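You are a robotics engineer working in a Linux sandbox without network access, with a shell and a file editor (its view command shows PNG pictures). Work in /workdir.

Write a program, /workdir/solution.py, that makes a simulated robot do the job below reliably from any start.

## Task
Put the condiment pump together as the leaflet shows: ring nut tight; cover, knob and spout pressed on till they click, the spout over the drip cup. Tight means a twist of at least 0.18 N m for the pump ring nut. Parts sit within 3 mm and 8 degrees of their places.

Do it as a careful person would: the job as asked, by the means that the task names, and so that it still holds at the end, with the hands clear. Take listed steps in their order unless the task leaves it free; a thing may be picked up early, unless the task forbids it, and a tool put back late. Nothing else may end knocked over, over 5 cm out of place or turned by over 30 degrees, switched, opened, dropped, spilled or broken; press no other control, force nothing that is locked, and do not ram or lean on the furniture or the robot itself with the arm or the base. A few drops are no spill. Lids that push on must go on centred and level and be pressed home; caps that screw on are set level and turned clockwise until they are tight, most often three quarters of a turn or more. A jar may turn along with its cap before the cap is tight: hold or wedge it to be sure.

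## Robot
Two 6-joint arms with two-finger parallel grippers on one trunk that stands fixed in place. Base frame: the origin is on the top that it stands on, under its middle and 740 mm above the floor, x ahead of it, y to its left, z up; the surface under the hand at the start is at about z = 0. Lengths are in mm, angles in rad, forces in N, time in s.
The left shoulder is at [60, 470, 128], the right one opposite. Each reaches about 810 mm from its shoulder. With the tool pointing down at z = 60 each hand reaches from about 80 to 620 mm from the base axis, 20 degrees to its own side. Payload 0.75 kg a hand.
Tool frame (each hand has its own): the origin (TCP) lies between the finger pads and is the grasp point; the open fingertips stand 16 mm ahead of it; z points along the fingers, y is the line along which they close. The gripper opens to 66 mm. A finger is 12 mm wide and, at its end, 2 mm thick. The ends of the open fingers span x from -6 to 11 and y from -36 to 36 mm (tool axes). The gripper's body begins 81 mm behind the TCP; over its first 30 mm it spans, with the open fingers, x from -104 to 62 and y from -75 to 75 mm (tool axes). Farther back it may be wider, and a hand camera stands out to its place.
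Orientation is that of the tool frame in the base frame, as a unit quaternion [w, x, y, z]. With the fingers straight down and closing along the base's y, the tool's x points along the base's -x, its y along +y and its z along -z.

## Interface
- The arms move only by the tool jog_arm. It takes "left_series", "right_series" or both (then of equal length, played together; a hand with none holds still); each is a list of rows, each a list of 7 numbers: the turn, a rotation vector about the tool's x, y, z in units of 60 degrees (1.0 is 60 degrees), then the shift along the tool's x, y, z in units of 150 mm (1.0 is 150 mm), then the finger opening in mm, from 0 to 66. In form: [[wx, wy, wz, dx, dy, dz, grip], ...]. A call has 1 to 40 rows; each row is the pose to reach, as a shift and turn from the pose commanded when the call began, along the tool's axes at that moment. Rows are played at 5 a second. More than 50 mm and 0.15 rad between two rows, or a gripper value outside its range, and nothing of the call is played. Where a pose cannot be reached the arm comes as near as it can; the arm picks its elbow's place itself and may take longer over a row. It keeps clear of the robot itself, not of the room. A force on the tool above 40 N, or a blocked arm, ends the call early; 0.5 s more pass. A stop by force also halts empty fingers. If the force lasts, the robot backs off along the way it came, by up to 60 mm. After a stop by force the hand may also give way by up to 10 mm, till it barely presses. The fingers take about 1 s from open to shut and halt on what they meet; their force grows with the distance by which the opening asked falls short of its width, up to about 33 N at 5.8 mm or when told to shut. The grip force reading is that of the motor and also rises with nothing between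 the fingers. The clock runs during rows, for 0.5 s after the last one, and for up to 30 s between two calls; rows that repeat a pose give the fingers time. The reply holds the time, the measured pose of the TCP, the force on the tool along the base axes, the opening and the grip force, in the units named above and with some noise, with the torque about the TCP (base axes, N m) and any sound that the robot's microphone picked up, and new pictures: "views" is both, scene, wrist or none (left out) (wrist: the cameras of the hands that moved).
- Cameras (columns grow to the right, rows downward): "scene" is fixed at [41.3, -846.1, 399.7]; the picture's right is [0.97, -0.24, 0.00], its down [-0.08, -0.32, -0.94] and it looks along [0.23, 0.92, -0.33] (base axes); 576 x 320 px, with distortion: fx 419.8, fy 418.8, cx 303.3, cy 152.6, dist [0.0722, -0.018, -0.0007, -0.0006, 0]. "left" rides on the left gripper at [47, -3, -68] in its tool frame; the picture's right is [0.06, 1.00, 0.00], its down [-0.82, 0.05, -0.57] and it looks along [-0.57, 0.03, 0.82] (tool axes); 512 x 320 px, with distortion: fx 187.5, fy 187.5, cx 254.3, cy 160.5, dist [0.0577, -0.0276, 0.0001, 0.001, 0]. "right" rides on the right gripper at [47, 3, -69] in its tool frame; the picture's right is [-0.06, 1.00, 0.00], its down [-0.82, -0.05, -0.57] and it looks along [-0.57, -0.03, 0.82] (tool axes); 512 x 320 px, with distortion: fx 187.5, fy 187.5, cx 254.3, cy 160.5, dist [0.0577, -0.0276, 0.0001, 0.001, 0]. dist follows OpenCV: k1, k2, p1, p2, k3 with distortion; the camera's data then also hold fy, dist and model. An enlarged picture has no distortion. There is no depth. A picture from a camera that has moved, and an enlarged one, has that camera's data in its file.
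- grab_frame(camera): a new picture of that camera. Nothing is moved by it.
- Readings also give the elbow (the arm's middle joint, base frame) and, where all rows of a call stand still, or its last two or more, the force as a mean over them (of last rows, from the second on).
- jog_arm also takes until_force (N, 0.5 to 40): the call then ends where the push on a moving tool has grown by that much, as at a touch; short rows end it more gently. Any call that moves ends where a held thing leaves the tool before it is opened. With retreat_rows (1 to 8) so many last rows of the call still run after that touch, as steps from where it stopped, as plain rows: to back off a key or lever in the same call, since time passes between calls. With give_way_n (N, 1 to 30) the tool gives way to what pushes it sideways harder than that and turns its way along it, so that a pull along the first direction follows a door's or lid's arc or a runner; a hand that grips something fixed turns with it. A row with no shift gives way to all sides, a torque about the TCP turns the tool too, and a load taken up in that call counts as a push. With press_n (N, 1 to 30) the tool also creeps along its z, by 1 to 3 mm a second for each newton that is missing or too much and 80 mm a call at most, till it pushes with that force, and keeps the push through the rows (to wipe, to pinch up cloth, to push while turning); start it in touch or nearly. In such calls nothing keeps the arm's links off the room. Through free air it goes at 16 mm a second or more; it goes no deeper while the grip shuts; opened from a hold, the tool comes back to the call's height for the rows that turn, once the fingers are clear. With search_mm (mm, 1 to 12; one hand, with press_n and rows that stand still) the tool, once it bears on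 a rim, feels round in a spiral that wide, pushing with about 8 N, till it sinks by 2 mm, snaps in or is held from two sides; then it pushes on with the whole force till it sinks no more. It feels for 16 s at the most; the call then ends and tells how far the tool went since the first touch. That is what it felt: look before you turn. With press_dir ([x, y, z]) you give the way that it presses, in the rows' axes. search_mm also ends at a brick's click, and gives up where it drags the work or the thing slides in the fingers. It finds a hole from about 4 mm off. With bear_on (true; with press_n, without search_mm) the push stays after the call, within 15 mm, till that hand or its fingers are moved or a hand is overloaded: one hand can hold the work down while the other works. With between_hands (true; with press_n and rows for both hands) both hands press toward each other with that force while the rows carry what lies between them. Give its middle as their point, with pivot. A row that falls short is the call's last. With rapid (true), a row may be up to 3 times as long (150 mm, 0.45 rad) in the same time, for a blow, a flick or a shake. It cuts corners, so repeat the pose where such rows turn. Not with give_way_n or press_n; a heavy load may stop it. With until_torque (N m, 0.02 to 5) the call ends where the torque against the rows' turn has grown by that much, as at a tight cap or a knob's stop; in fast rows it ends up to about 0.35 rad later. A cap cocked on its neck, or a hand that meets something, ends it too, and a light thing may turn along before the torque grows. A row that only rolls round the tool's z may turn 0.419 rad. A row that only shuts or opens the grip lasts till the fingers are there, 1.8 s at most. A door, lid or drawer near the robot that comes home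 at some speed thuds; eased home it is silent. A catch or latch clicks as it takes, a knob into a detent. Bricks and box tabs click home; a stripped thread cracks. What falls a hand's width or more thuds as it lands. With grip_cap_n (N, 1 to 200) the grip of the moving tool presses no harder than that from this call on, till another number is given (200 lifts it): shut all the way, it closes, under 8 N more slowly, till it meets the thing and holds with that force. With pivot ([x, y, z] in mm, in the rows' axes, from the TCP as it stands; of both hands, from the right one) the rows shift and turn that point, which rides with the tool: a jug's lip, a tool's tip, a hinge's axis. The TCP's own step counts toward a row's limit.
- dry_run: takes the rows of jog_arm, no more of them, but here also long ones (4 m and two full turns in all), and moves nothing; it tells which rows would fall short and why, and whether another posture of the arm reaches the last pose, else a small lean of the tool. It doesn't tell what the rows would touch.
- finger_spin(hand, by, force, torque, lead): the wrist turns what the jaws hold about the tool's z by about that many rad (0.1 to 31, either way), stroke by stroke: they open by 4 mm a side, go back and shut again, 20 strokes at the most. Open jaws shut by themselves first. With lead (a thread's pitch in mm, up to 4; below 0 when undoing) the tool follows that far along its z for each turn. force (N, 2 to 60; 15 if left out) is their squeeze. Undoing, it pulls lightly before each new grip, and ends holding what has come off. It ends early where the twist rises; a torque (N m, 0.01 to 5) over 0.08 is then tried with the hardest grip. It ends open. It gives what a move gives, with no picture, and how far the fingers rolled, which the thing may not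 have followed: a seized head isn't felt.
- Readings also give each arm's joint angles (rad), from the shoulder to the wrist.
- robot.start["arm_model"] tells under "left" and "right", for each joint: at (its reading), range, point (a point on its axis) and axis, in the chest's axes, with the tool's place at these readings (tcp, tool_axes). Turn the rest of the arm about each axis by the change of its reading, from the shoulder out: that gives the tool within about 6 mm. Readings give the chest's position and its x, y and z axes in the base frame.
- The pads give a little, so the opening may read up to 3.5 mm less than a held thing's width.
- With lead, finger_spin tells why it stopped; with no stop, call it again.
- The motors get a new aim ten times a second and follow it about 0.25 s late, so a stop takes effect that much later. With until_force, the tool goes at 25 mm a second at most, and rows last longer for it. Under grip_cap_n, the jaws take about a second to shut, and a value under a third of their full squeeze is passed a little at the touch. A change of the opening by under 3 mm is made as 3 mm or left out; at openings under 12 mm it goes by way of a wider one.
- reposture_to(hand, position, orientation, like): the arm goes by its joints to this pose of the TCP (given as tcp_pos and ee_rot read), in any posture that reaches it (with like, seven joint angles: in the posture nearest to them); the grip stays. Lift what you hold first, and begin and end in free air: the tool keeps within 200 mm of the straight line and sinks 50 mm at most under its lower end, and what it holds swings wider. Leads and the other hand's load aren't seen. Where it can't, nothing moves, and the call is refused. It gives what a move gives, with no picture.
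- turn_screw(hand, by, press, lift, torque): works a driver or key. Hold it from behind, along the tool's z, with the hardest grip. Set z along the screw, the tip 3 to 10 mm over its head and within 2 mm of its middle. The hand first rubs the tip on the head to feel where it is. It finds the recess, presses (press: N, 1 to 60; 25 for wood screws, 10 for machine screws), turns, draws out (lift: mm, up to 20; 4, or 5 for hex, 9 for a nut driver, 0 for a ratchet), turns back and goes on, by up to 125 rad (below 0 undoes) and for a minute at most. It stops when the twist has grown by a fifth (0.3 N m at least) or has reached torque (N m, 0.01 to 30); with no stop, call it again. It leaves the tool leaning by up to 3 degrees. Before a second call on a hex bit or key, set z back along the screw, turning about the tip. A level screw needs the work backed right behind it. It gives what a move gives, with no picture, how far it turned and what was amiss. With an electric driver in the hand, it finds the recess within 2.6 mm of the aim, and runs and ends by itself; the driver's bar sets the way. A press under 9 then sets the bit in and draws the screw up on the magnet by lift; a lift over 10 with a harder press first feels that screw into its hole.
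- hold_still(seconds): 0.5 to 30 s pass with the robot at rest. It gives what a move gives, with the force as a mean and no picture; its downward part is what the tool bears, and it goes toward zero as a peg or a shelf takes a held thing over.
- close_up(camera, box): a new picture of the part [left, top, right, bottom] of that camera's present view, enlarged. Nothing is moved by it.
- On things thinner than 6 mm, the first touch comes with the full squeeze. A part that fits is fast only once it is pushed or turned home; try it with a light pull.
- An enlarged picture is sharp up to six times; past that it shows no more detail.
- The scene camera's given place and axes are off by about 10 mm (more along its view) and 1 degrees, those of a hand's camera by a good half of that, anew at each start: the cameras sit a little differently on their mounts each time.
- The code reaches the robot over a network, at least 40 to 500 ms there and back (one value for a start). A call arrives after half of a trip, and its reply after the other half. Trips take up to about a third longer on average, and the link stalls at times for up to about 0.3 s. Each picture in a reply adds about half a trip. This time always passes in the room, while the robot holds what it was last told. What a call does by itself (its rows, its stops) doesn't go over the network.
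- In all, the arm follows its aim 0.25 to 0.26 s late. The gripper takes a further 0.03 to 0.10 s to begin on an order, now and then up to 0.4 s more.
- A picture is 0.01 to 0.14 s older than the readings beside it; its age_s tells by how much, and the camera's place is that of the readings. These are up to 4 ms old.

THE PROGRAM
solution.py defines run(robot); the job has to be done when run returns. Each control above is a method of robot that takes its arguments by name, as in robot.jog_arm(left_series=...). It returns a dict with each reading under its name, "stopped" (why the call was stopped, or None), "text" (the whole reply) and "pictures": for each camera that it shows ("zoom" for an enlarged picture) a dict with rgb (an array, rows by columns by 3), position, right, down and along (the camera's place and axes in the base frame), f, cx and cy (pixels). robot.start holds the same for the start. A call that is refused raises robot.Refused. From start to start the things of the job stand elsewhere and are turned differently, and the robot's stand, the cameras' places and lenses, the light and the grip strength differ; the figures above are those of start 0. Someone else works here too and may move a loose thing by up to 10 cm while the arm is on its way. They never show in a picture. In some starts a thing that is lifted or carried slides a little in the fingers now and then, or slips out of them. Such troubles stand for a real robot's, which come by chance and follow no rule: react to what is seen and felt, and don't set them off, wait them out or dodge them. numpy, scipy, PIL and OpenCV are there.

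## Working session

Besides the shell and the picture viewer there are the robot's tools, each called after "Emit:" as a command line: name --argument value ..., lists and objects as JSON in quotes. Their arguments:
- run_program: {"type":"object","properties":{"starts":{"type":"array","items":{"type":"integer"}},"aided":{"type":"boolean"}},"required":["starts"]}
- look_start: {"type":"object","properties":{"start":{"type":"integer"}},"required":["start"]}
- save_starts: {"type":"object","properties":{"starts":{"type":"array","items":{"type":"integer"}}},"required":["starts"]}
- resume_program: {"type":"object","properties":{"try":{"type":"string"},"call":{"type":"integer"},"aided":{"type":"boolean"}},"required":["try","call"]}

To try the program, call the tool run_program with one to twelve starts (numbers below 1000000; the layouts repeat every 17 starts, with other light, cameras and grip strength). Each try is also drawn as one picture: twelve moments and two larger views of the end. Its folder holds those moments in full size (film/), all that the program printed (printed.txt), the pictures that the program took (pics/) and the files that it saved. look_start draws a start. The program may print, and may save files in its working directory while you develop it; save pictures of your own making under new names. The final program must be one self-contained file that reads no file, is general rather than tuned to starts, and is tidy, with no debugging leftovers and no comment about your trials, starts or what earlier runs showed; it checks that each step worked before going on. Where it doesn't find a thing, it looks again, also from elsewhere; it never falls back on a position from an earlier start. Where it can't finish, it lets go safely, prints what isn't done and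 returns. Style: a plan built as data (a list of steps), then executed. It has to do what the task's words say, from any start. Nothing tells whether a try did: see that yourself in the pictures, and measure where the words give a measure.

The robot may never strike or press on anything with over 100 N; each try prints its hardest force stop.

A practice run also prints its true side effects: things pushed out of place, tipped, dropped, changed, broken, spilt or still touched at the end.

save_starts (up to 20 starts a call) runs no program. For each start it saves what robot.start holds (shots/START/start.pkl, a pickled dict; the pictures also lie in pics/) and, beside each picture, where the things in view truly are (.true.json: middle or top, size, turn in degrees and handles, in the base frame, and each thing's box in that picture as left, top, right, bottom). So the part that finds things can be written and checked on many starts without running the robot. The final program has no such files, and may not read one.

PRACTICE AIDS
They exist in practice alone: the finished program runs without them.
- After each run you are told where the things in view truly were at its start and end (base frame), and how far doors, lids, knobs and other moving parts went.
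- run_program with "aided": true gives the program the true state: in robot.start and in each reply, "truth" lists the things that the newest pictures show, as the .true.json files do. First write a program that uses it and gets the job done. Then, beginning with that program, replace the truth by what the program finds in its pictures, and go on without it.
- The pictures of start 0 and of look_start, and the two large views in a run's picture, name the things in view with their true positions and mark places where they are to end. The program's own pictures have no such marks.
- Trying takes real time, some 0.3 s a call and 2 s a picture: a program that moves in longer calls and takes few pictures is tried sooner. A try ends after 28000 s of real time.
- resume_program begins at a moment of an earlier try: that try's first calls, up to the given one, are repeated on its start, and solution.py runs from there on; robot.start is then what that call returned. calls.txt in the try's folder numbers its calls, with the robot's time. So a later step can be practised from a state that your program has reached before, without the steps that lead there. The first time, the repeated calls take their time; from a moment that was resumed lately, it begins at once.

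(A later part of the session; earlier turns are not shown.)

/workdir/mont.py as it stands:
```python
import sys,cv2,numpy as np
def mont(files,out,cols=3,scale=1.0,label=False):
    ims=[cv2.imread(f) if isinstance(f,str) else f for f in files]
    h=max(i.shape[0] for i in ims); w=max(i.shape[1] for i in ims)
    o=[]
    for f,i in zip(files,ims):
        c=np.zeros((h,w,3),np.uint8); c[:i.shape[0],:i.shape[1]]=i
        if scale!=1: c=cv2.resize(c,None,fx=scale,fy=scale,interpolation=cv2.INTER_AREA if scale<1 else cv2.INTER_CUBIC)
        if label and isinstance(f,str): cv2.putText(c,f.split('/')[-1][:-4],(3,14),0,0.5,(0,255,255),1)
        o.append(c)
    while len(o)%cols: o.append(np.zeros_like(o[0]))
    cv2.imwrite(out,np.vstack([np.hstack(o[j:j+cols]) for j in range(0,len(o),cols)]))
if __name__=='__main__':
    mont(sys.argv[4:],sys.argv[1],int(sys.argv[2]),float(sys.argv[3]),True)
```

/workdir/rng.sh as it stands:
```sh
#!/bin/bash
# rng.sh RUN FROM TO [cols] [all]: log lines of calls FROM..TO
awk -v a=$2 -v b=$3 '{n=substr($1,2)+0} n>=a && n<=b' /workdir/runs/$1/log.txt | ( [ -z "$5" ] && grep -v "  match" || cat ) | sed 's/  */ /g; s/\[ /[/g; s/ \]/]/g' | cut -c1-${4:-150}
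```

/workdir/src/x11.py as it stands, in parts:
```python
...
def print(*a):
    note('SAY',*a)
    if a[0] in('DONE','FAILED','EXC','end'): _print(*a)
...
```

```bash
cd /workdir; ./rng.sh 045_start45 960 1030 140 | grep -vE "travel|grip" | head -50; ./rng.sh 045_start45 1030 1170 140 | grep -E "push|SOUND|SAY|INHAND"
```

```text
[961] line l to [383.1 11.7 299.3] err [0.46 -0.78 0.08] rot [0.06 0. 0.26] F [4.8 -5.5 3.6] gap 25.80 Tz -0.04
[964] push r [0. 0. 0.] tcp [355.91 -20.5 330.59] F [-1.09 -0.1 -2.44] T [0.05 -0.1 -0.3] lag [0. 7. 8. 10. -4. -14.]
[966] line r to [358. -32.7 339.2] err [1.07 0.32 -0.09] rot [-0.3 -0.09 -0.41] F [8.7 6.8 5.5] gap 19.00 Tz 0.16
[967] line r to [363.7 -57. 355.7] err [1.34 -0.06 0.44] rot [-0.37 0.08 -0.31] F [9.9 6.4 5.8] gap 19.00 Tz 0.18
[969] INHAND spout left tilt 46.36 merit 6.41 spot [3.5 -0.17 11.48] turn [-0.29 -0.08 -0.34] gap 17.70
[979] REL cover,spout spout [2.46 2.05 24.28 -0.87 -0.23 -0.47] [141.0, 200.0] 1 age 0
[980] line l to [319.1 71.8 157.4] err [1.55 0.85 -0.57] rot [0.1 -0.03 -0.21] F [2.5 -1.7 -2.] gap 17.70 Tz -0.15
[982] REL cover,spout spout [0.15 -0.84 17.86 -0.29 0.05 0.06] [135.0, 193.0] 0 age 0
[983] line l to [319.1 71.7 144.4] err [0.3 0.51 -1.87] rot [0.21 -0.11 -0.17] F [0.8 -2.1 -3.7] gap 17.70 Tz -0.11
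[985] REL cover,spout spout [1.6 0.25 3.93 -0.26 -0.09 0.12] [121.0, 180.0] 0 age 0
[986] line l to [319.2 71.8 138.2] err [0.19 -0.57 0.95] rot [0.06 -0.08 0.1] F [-1.6 0.7 -0.6] gap 17.70 Tz 0.09
[988] REL cover,spout spout [1.14 1.07 0.62 -0.26 0.04 -0.07] [118.0, 176.0] 0 age 0
[989] push l [-0. -0. -8.] tcp [319.16 71.07 138.82] F [2.27 -2.01 6.61] T [-0.32 0.06 -0.03] lag [-3. 24. 23. 12. -13. 3.]
[990] push l [-0. -0. -12.] tcp [319.21 71.03 138.7] F [1.68 0.05 11.94] T [-0.31 -0.02 -0.26] lag [-3. 31. 27. 25. -19. -6.]
[991] SOUND ['heard: snap']
[991] push l [-0. -0. -16.] tcp [318.79 71.51 137.9] F [-1.03 -0.26 15.71] T [-0.33 0.01 0.08] lag [-4. 39. 32. 22. -25. -2.]
[992] push l [0. 0. 0.] tcp [318.8 71.57 137.96] F [2.91 -2.76 -1.38] T [0.28 0.03 -0.11] lag [2. 11. 6. 6. 5. -2.]
[993] SOUND ['heard: pop']
[994] line l to [315.5 85.7 142.8] err [-1.15 -0.24 -1.12] rot [-0.26 -0.09 -0.16] F [2.4 -0.5 -1.6] gap 25.50 Tz -0.10
[995] line l to [311.4 113.5 151.8] err [0.3 0.42 -0.62] rot [-0.09 0.08 -0.1] F [1.9 0. -3.6] gap 25.50 Tz -0.16
[1002] line l to [377.7 69.9 152.4] err [0.47 -0.6 -2.53] rot [-0.32 -0.03 -0.05] F [-2. 1.1 -2.5] gap 59.50 Tz -0.01
[1004] line l to [377.7 69.9 152.4] err [1.14 0.4 1.14] rot [0.37 0.18 -0.02] F [6.9 -4.9 1.3] gap 59.50 Tz -0.06
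[1006] line l to [370.8 61.3 133.3] err [-0.31 0.55 -0.52] rot [0.09 -0.21 0.16] F [-4.7 5.2 -2.5] gap 59.50 Tz 0.06
[1008] line l to [370.8 61.3 133.3] err [-0.48 -0.64 0.01] rot [-0.09 0.1 0.23] F [-0.7 0.1 -0.4] gap 59.50 Tz -0.04
[1010] line l to [370.8 61.3 133.3] err [0.88 -1.02 1.48] rot [0.15 -0.07 0.09] F [6.8 -4.7 0.5] gap 59.50 Tz -0.09
[1012] line l to [370.8 61.3 133.3] err [0.19 -0.14 0.68] rot [0.01 -0.02 0.05] F [-6.8 5. -1.6] gap 59.50 Tz 0.12
[1014] line l to [370.6 61.2 129.5] err [1.57 -0.48 1.41] rot [0.25 0.05 -0.36] F [-3.4 2.8 -1.1] gap 59.50 Tz 0.13
[1015] push l [-0. -0. -8.] tcp [372.02 60.74 130.77] F [-4.28 3.77 7.37] T [-0.04 -0.02 0.1] lag [-0. 31. 18. 15. -3. 1.]
[1016] push l [-0. -0. -12.] tcp [372.01 60.74 130.76] F [2.55 -1.11 15.38] T [0.08 0.3 -0.11] lag [0. 40. 22. 20. -2. 2.]
[1017] push l [-0. -0. -16.] tcp [372.01 60.74 130.76] F [-6.96 6.02 14.99] T [-0.48 -0.17 0.26] lag [0. 46. 30. 28. -7. 2.]
[1018] push l [-0. -0. -20.] tcp [372.01 60.73 130.66] F [-0.78 -0.39 22.82] T [-0.1 0.01 0.08] lag [0. 54. 34. 35. -6. 2.]
[1019] push l [-0. -0. -24.] tcp [372.01 60.73 130.56] F [0.04 0.31 27.22] T [-0.11 0.15 0.05] lag [0. 62. 39. 42. -6. 2.]
[1020] push l [-0. -0. -28.] tcp [372.01 60.73 130.56] F [-3.25 2.21 29.3] T [-0.37 0.09 0.2] lag [0. 70. 43. 50. -7. 2.]
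[1021] push l [-0. -0. -32.] tcp [372.01 60.73 130.56] F [2.25 -2.24 36.01] T [-0.27 0.41 0.] lag [0. 78. 47. 57. -7. 2.]
[1022] push l [0. 0. 0.] tcp [371.91 60.54 131.27] F [-0.93 0.86 -1.3] T [0.13 -0.03 -0.07] lag [-1. 11. 10. 3. -4. -1.]
[1024] line l to [376.7 66.2 144.4] err [0.9 -0.45 -1.71] rot [-0.05 -0.03 -0.17] F [0.9 -1.5 -0.8] gap 59.50 Tz 0.09
[1025] line l to [387. 77.3 168.7] err [-0.33 -0.03 -0.43] rot [-0.1 -0.02 0.05] F [-3.9 2.3 -3.3] gap 59.50 Tz 0.10
[1025] SAY spout: the spout did not click
[1025] WHERE require < press_on < carry_out
[1026] push l [0. 0. 0.] tcp [386.63 77.39 168.51] F [1.77 -1.3 -0.6] T [-0.1 0. 0.02] lag [-1. 12. 7. 1. -1. -0.]
[1028] line l to [391.3 83.1 181.6] err [-0.23 -0.55 1.07] rot [0.08 0.05 0.15] F [2.7 -2.4 0.3] gap 59.50 Tz -0.10
[1029] line l to [400.5 94.1 208.8] err [-0.21 -0.5 0.73] rot [0.04 0.15 0.12] F [2.2 -0.6 0.3] gap 59.50 Tz 0.01
[1029] RECOVERED [None, None] est-truth [2.18 -0.54 0.62] truth [293.0, 64.0, 144.0] tilt 7 yaw -97.0 est tilt 0.1 yaw 261.1 age 0
[1054] INHAND spout left tilt 5.19 merit 7.43 spot [2.55 -0.15 10.39] turn [-0.36 0.07 -0.22] gap 18.00
[1073] push l [-0. -0. -8.] tcp [319.63 59.11 144.06] F [-0.68 1.43 7.46] T [0.05 -0.16 -0.03] lag [-3. 32. 16. -1. 2. -0.]
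[1074] push l [-0. -0. -12.] tcp [319.74 59.1 144.09] F [-4.49 6.77 8.56] T [-0.36 -0.66 0.01] lag [-4. 38. 23. -1. -2. -0.]
[1075] push l [-0. -0. -16.] tcp [319.73 59.03 143.94] F [-4.53 8.06 12.65] T [-0.43 -0.7 -0.02] lag [-1. 43. 31. -8. -6. 1.]
[1076] push l [-0. -0. -20.] tcp [319.63 59.03 143.85] F [2.31 -2.82 22.08] T [0.01 -0.67 0.] lag [-1. 51. 35. -8. -6. 1.]
[1077] push l [-0. -0. -24.] tcp [319.63 59.03 143.76] F [1.51 -2.23 25.88] T [-0.04 -0.6 -0.01] lag [-0. 58. 41. -9. -9. 4.]
[1078] push l [-0. -0. -28.] tcp [319.63 58.93 143.76] F [-4.57 6.77 25.83] T [-0.49 -1.05 0.01] lag [0. 65. 46. -9. -10. 4.]
[1079] push l [-0. -0. -32.] tcp [319.63 58.93 143.67] F [-4.03 6.71 31.02] T [-0.31 -1.05 -0.01] lag [0. 73. 50. -9. -9. 4.]
[1080] push l [0. 0. 0.] tcp [319.52 59.53 144.28] F [-2.12 3.07 -1.45] T [0.08 -0.03 0.03] lag [-0. 11. 12. -4. -5. 2.]
[1102] push l [-0. -0. -8.] tcp [368.22 56.45 134.25] F [3.83 -3.71 7.49] T [0.06 0.18 -0.12] lag [-1. 27. 20. 16. 1. -5.]
[1103] push l [-0. -0. -12.] tcp [368.21 56.44 134.22] F [-2.38 1.22 9.73] T [-0.25 -0.06 0.14] lag [-0. 35. 26. 20. -1. -3.]
[1104] push l [-0. -0. -16.] tcp [368.11 56.44 134.12] F [1.15 -0.89 16.7] T [0.07 0.02 -0.1] lag [-0. 43. 30. 27. -1. -3.]
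[1105] push l [-0. -0. -20.] tcp [368.11 56.43 134.12] F [3.16 -3.22 20.86] T [0.09 0.22 -0.04] lag [-0. 51. 34. 34. -1. -2.]
[1106] push l [-0. -0. -24.] tcp [368.1 56.33 134.1] F [-4.29 3.32 21.] T [-0.37 -0.1 0.21] lag [1. 60. 39. 39. 0. -1.]
[1107] push l [-0. -0. -28.] tcp [368.09 56.33 133.97] F [2.87 -3.17 30.42] T [0. 0.3 -0.05] lag [1. 69. 42. 44. 2. 1.]
[1108] push l [0. 0. 0.] tcp [368.19 56.32 134.27] F [-1.79 1.91 -1.81] T [-0.17 -0.08 0.08] lag [-1. 8. 10. 2. -1. -1.]
[1111] SAY spout: the spout did not click
[1112] push l [0. 0. 0.] tcp [383.33 73.4 171.94] F [7.46 -5.77 2.19] T [0.07 0.22 -0.13] lag [-1. 6. 12. 2. -1. -1.]
[1139] INHAND spout left tilt 16.46 merit 7.29 spot [2.32 0.11 9.58] turn [-0.31 0.73 -0.33] gap 18.00
[1158] push l [-0. -0. -8.] tcp [319.61 59.39 143.51] F [0.48 -0.35 6.48] T [-0.29 -0.2 -0.04] lag [2. 29. 19. -6. 2. 3.]
[1159] push l [-0. -0. -12.] tcp [319.5 59.48 143.43] F [0.54 -1.4 10.91] T [-0.09 -0.1 -0.01] lag [1. 35. 26. -8. -0. 2.]
[1160] SOUND ['heard: snap']
[1160] push l [-0. -0. -16.] tcp [319.61 59.57 142.26] F [2.48 -5.02 16.21] T [0.31 0. 0.1] lag [0. 43. 27. -7. 5. 1.]
[1161] push l [0. 0. 0.] tcp [319.61 59.57 142.27] F [3.99 -6.87 1.31] T [0.27 0.15 0.05] lag [1. 9. 10. -1. -1. -0.]
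[1166] SAY spout: clicked home
[1166] SAY DONE
[1170] SAY end 1170 2012
```

```bash
cd /workdir; ./rng.sh 045_start48 931 1000 150 | grep -E "EXAMINE|RECOV" | head -8; ./rng.sh 045_start43 900 1100 150 | grep -E "EXAMINE|RECOV|STEP|SAY" | head -14; ls runs/045_start48/pics | awk -F_ '$1>931 && $1<945' | grep png; rm -f v/a.png; python - <<'E'
import mont,glob
f=[x for x in sorted(glob.glob('runs/045_start48/ov/*spout*')) ]
import re
n=[l for l in open('runs/045_start48/log.txt') if 'match' in l and 'spout q' in l and 931<int(l[1:l.index(']')])<960]
n.sort(key=lambda l:-float(l.split(' q ')[1].split()[0])); print(*[l[:60]+'\n' for l in n[:6]])
mont.mont([f'runs/045_start48/ov/{int(l.split("match")[1].split()[0]):04d}_r_spout.jpg' for l in n[:6]],'v/a.png',3)
E
```

```text
[933] RECOVERED [None, None] est-truth [32.4 -1.84 6.65] truth [338.0, -364.0, 22.0] tilt 33 yaw -114.0 est tilt 0.0 yaw 90.0 age 0
[937] EXAMINE spout 0.49 False est-truth [-4.09 0.16 8.46] truth [338.0, -364.0, 22.0] tilt 33 yaw -114.0 est tilt 7.0 yaw 258.0 age 0
[940] EXAMINE spout 0.45 False est-truth [-5.23 0.91 8.46] truth [338.0, -364.0, 22.0] tilt 33 yaw -114.0 est tilt 7.0 yaw 258.0 age 0
[943] EXAMINE spout 0.41 False est-truth [-14.36 -66.84 8.46] truth [338.0, -364.0, 22.0] tilt 33 yaw -114.0 est tilt 7.0 yaw 270.0 age 0
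[946] EXAMINE spout 0.42 False est-truth [2.65 4.88 8.46] truth [338.0, -364.0, 22.0] tilt 33 yaw -114.0 est tilt 7.0 yaw 234.0 age 0
[949] EXAMINE spout 0.44 False est-truth [-30.36 -74.84 4.46] truth [338.0, -364.0, 22.0] tilt 33 yaw -114.0 est tilt 7.0 yaw 270.0 age 0
[952] EXAMINE spout 0.35 False est-truth [1.29 -2.58 8.46] truth [338.0, -364.0, 22.0] tilt 33 yaw -114.0 est tilt 7.0 yaw 66.0 age 0
[954] EXAMINE spout 0.41 False est-truth [-2.85 4.16 8.46] truth [338.0, -364.0, 22.0] tilt 33 yaw -114.0 est tilt 7.0 yaw 66.0 age 0
[922] STEP knob
[927] EXAMINE knob 0.50 False est-truth [172.27 -145.92 5.9] truth [180.0, -335.0, 18.0] tilt 0 yaw 86.0 est tilt 90.0 yaw 186.0 age 0
[930] EXAMINE knob 0.30 False est-truth [199.27 62.08 -0.5] truth [180.0, -335.0, 18.0] tilt 0 yaw 86.0 est tilt 180.0 yaw 270.0 age 0
[933] EXAMINE knob 0.51 False est-truth [211.27 -146.92 1.9] truth [180.0, -335.0, 18.0] tilt 0 yaw 86.0 est tilt 90.0 yaw -6.0 age 0
[936] EXAMINE knob 0.33 False est-truth [307.27 -40.92 5.9] truth [180.0, -335.0, 18.0] tilt 0 yaw 86.0 est tilt 90.0 yaw 270.0 age 0
[939] EXAMINE knob 0.48 False est-truth [114.27 -145.92 5.9] truth [180.0, -335.0, 18.0] tilt 0 yaw 86.0 est tilt 90.0 yaw -6.0 age 0
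[942] EXAMINE knob 0.00 False est-truth [211.27 -146.92 1.9] truth [180.0, -335.0, 18.0] tilt 0 yaw 86.0 est tilt 90.0 yaw -6.0 age 0
[944] EXAMINE knob 0.00 False est-truth [172.27 -145.92 5.9] truth [180.0, -335.0, 18.0] tilt 0 yaw 86.0 est tilt 90.0 yaw 186.0 age 0
[947] EXAMINE knob 0.00 False est-truth [114.27 -145.92 5.9] truth [180.0, -335.0, 18.0] tilt 0 yaw 86.0 est tilt 90.0 yaw -6.0 age 0
[950] EXAMINE knob 0.42 False est-truth [301.27 -52.92 5.9] truth [180.0, -335.0, 18.0] tilt 0 yaw 86.0 est tilt 90.0 yaw 90.0 age 0
[953] EXAMINE knob 0.49 False est-truth [304.27 -40.92 5.9] truth [180.0, -335.0, 18.0] tilt 0 yaw 86.0 est tilt 90.0 yaw 270.0 age 0
[956] EXAMINE knob 0.33 False est-truth [193.27 71.08 -0.5] truth [180.0, -335.0, 18.0] tilt 0 yaw 86.0 est tilt 180.0 yaw 270.0 age 0
[960] EXAMINE knob 0.33 False est-truth [194.33 64.08 -0.5] truth [180.0, -335.0, 18.0] tilt 0 yaw 86.0 est tilt 180.0 yaw 270.0 age 0
[968] EXAMINE knob 0.29 False est-truth [-3.67 118.08 5.9] truth [180.0, -335.0, 18.0] tilt 0 yaw 86.0 est tilt 90.0 yaw 30.0 age 0
932_zoom.png
936_zoom.png
940_zoom.png
944_zoom.png
[948]   match 893 r spout q 0.61 n 30 tw [-1.07 -9.98 -0.   
 [948]   match 897 r spout q 0.61 n 28 tw [-2.48 -8.42  0.55 
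 [939]   match 792 r spout q 0.59 n 87 tw [-5.48 -6.97  3.93 
 [948]   match 890 r spout q 0.59 n 30 tw [ 0.13 -3.83  0.82 
 [939]   match 794 r spout q 0.58 n 28 tw [-2.01  9.9   3.74 
 [936]   match 760 r spout q 0.56 n 34 tw [  0.78 -10.08  -0.
```

View /workdir/v/a.png

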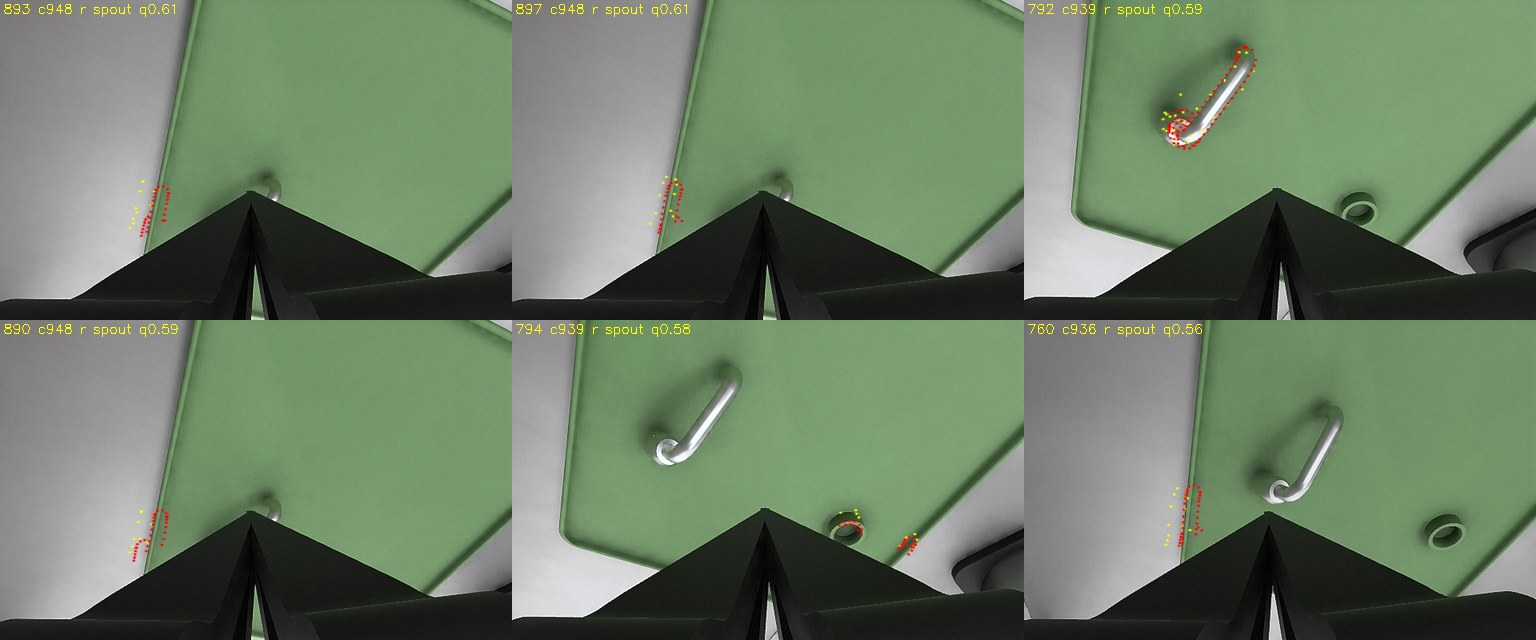

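```bash
cd /workdir && ls && wc -l src/*.py
```

```text
ba.py
ba2.py
base0.py
build.py
e.py
ed.py
fake.py
fing.py
fit.py
fr.py
kin.py
lay.py
lg.sh
lib.py
log.txt
mont.py
off.py
on.py
ov
pics
probe3.pkl
rect.py
rect2.py
rng.sh
runs
shots
solution.py
src
src_bak1
src_bak2
src_bak3
st.py
start0
sum.sh
t1.py
t10.py
t11.py
t12.py
t13.py
t2.py
t3.py
t4.py
t5.py
t6.py
t7.py
t8.py
t9.py
tp.py
tp2.py
tq.py
tq2.py
v
vis0.py
   132 src/dev.py
   323 src/p1_shapes.py
   196 src/p2_vision.py
   358 src/p3_belief.py
   245 src/p4_bench.py
   286 src/p5_search.py
   353 src/p6_grasp.py
   255 src/p7_fit.py
   224 src/p8_finish.py
    29 src/x1.py
    13 src/x10.py
    46 src/x11.py
    33 src/x2.py
    17 src/x3.py
    34 src/x4.py
    26 src/x5.py
    29 src/x6.py
    33 src/x7.py
    18 src/x8.py
    18 src/x9.py
  2668 total
```

```bash
cd /workdir && cat src/p8*.py
```

```text
# ---------------------------------------------------------------- the kinds of step

def set_in(fit):
    if not fit.placed:
        fit.bring()
        fit.enter()
        fit.release()
    fit.confirm()


RINGS = {"ball": (7, 9.3, 4), "spring": (54, 8.85, 6.9)}


def contrast_in_barrel(fit):
    """Seen from straight above, a part in the barrel shows a bright ring round a dark one; how much brighter it is."""
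    bench, arm, (height, *radii) = fit.bench, fit.arm, RINGS[fit.part.name]
    bench.travel(arm, bench.vantage(arm, fit.mouth, outward(arm, fit.mouth) + np.pi, 90 * DEG, 130, rises=[0]))
    for _ in range(2):
        arm.line(pose((fit.mouth - arm.camera.pose[:3, 3]) * (1, 1, 0)) @ arm.tool.pose)
        picture = bench.photograph(arm, fit.mouth + circle(19, 0, 12)[0], 4)
        bench.register(arm, picture, fit.base)
    rings = np.array([[circle(radius + offset, height, 48)[0] for offset in np.linspace(-0.8, 0.8, 5)] for radius in radii])
    pixels = picture.project(moved(inv(arm.camera.pose) @ fit.seat, rings))
    bright, dark = (sample(picture.smooth, band).mean(-1) for band in pixels)
    return np.median(bright.max(0)) / (np.median(dark.min(0)) + 1)


def drop_in(fit):
    """Let a part fall down the barrel."""
    if not fit.placed:
        fit.bring()
        if fit.station.pose[2, 3] < fit.mouth[2] - 5:
            fit.enter()
        else:
            fit.steer(fit.station.pose, 1.2)
            fit.keep_sight()
            fit.require(miss(fit.part.pose, fit.station.pose)[0] < 3, "is not over the barrel")
        fit.release()
    fit.require(contrast_in_barrel(fit) > 2.5, "does not show in the barrel")


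def press(arm, point):
    """Press straight down ever harder, until a catch is heard."""
    start, heard = arm.tool.pose, len(arm.catches)
    for force in range(8, 33, 4):
        if len(arm.catches) == heard and norm(arm.reply[arm.side + "_contact_force"]) < 31:
            arm.push(-Z * force, point, raised(start, arm.tool.pose[2, 3] - start[2, 3]))


def press_cover(bench):
    """Press on the cover with the fingertips, which leave it free to level itself."""
    cover = bench.things["cover"]
    cover.loosen(spread(0.5, 0.5, 0.3, 3))
    options = holds(bench, cover, Station(cover.pose, bench.obstacles(cover), 15), [ASTRIDE_THE_NECK]).values()
    if not options:
        raise Trouble("no hand can press on the cover")
    hold = max(options, key=lambda hold: hold.merit - norm((cover.pose @ hold.grasp - hold.arm.tool.pose) * (1, 1, 1, 0.01)))
    approach(bench, cover, hold)
    hold.arm.line(raised(hold.arm.tool.pose, -5), 3, False)
    press(hold.arm, moved(hold.arm.tool.pose, FINGERTIP))
    let_go(hold.arm)


def mend(bench):
    """Press the cover home again where it has popped open."""
    if sum(bench.catches) < bench.catches_due and not any(arm.held for arm in bench.arms):
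        press_cover(bench)
        bench.catches += [1] * (bench.catches_due - sum(bench.catches))


def press_on(fit):
    """Press a part on till it clicks; the cover, which bears all the others, has to be fast as well."""
    if not fit.placed:
        fit.bring()
        fit.enter()
        if fit.part.name != "cover" and not fit.sounded:
            press(fit.arm, fit.part.pose[:3, 3])
        fit.release()
    if not fit.clicked:
        press_cover(fit.bench)
    fit.require(fit.clicked, "did not click")
    turn = fit.inspect()[1]
    fit.require(fit.part.name != "spout" or turn < 6.5 * DEG, "points the wrong way")
    fit.bench.catches_due += 1
    print(f"{fit.part.name}: clicked home")


PITCH = 3
TIGHT = 0.33


def swing(bench, nut):
    """The hold and the grasps of the most upright wide stroke round a nut, clockwise."""
    grip, station = replace(GRIPS[nut.name][0], spare=13), Station(pose(nut.pose[:3, 3]), bench.obstacles(nut), 12)
    options = []
    for arm, tilt, middle in product(bench.arms, (0, 6, 12, 18, 24, 30), (0, -20, 20)):
        grasps = [grip.grasp(tilt, outward(arm, nut.centre) / DEG + middle + yaw) for yaw in range(60, -61, -10)]
        worst = min(ease(bench, arm, nut, station, grip, grasp) for grasp in grasps[::2])
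        if worst > 0:
            options.append((Hold(worst - 0.125 * tilt, arm, grip, grasps[0]), grasps))
    if not options:
        raise Trouble("no hand can turn the nut")
    return max(options, key=lambda option: option[0].merit)


def run_down(fit, grasps):
    """Turn the loose nut through a stroke; the grip is too light to wrench the cover off."""
    start, count = fit.part.pose[:3, 3], len(grasps)
    path = [fit.arm.joints_for(pose(start - Z * 2 * i / count) @ grasp) for i, grasp in enumerate(grasps)]
    fit.arm.follow(path[1:], 12, False)


def tighten(fit):
    """Turn the nut in short steps, pressing down so that the jar stays; whether it got tight."""
    arm, nut = fit.arm, fit.part
    arm.push(-15 * Z, nut.centre)
    twists = [0]
    for _ in range(18):
        fit.move(pose(nut.pose[:3, 3], -Z * 6 * DEG) @ pose(-nut.pose[:3, 3]) @ nut.pose, 20, False)
        if sum(arm.catches) < fit.bench.catches_due:
            return False
        twists.append(arm.reply[arm.side + "_wrist_torque"][2])
        if np.mean(twists[-2:]) > TIGHT:
            print(f"nut: tight at {twists[-1]:.2f} N m")
            return True
    return False


def screw_tight(fit):
    bench, nut = fit.bench, fit.part
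    hold, grasps = swing(bench, nut)
    arm = fit.arm = hold.arm
    fit.post_watcher([pose(nut.pose[:3, 3]) @ grasp for grasp in grasps[::3]])
    arm.hold = hold
    arm.grip(hold.grip.opening)
    bench.travel(arm, arm.joints_for(pose(nut.pose[:3, 3] + 12 * Z) @ grasps[0]))
    fit.check_jar()
    for stroke in range(18):
        if nut not in fit.look():
            raise Trouble("the nut does not show")
        for _ in range(4):
            aside, above, _ = miss(arm.tool.pose, pose(nut.pose[:3, 3]) @ grasps[0])
            if aside > 1 or abs(above) > 2:
                arm.line(pose(nut.pose[:3, 3]) @ grasps[0])
        loose = miss(nut.pose, fit.seat)[1] > 0.6 and stroke < 11
        arm.grip(0, 8 if loose else FULL_SQUEEZE)
        if not hold_is_on(hold):
            raise Trouble("the fingers missed the nut")
        local, start = nut.local, arm.tool.pose
        nut.attach(arm.tool)
        try:
            tight = run_down(fit, grasps) if loose else tighten(fit)
        finally:
            turn = wrapped(heading(start[:3, 1]) - heading(arm.tool.pose[:3, 1]))
            nut.put(fit.base, raised(local, -PITCH * turn / (2 * np.pi)), spread(0.3, 0.3, 0.2, 0.01))
            fit.jar.loosen(spread(2, 0, 0, 3))
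        if tight:
            let_go(arm)
            return fit.confirm()
        if sum(bench.catches) < bench.catches_due:
            raise Trouble("the cover has come loose")
        arm.relax()
        arm.grip(hold.grip.opening)
        arm.follow([arm.joints_for(pose(nut.pose[:3, 3]) @ grasp) for grasp in grasps[::-1]], 20)
    raise Trouble("the nut does not get tight")


# ---------------------------------------------------------------- the plan

TIP, SHOULDER, MOUTH = (0, 0, 90), (0, 0, 79), (0, 0, 115)
PLAN = [
    Step(press_on, "cover", (Gate("jar", (0, 0, 112)),), "jar", (0, 0, 104), drop=1),
    Step(set_in, "barrel", (Gate("cover", (0, 0, 32.2)),), "cover", (0, 0, -72.8), drop=1.5),
    Step(drop_in, "ball", (Gate("barrel", MOUTH),), "barrel", (0, 0, 2.5), drop=112.5),
    Step(drop_in, "spring", (Gate("barrel", MOUTH),), "barrel", (0, 0, 22), drop=73),
    Step(set_in, "plunger", (Gate("barrel", MOUTH),), "barrel", (0, 0, 77), drop=1),
    Step(set_in, "nut", (Gate("plunger", TIP, 21), Gate("plunger", SHOULDER, 21), Gate("barrel", MOUTH)),
         "barrel", (0, 0, 104), drop=0.5),
    Step(screw_tight, "nut", (Gate("plunger", TIP), Gate("cover", (0, 0, 32.2))), "barrel", (0, 0, 95)),
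    Step(set_in, "collar", (Gate("plunger", TIP), Gate("plunger", SHOULDER)), "nut", (0, 0, 25), drop=1),
    Step(press_on, "knob", (Gate("plunger", TIP),), "plunger", (0, 0, 79.5), drop=2.5),
    Step(set_in, "cup", (Gate("jar", (*CUP_RING, 18)),), "jar", (*CUP_RING, 12), drop=0.5),
    Step(press_on, "spout", (Gate("cover", (*NIPPLE, 24.4)),), "cover", (*NIPPLE, 12.2)),
]
TRIES = 6


def carry_out(bench, step):
    fit = Fitting(bench, step)
    for _ in range(TRIES):
        try:
            mend(bench)
            return step.action(fit)
        except Trouble as trouble:
            print(f"{step.part}: {trouble}")
            with suppress(Trouble):
                fit.recover()
    raise Trouble(f"giving up on the {step.part}")


def leave(bench):
    """Put down what is still held, and take the hands away."""
    for arm in bench.arms:
        try:
            if arm.held:
                set_aside(bench, arm)
            bench.park(arm)
        except Trouble as trouble:
            print(f"The {arm.side} arm stays where it is: {trouble}")


def run(robot):
    bench, to_do = Bench(robot), list(PLAN)
    try:
        survey(bench)
        while to_do:
            carry_out(bench, to_do[0])
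            to_do.pop(0)
        print("The pump is together.")
    except Trouble as trouble:
        print(f"Stopped, {trouble}. Not done:", ", ".join(f"{step.action.__name__} {step.part}" for step in to_do))
    leave(bench)
```

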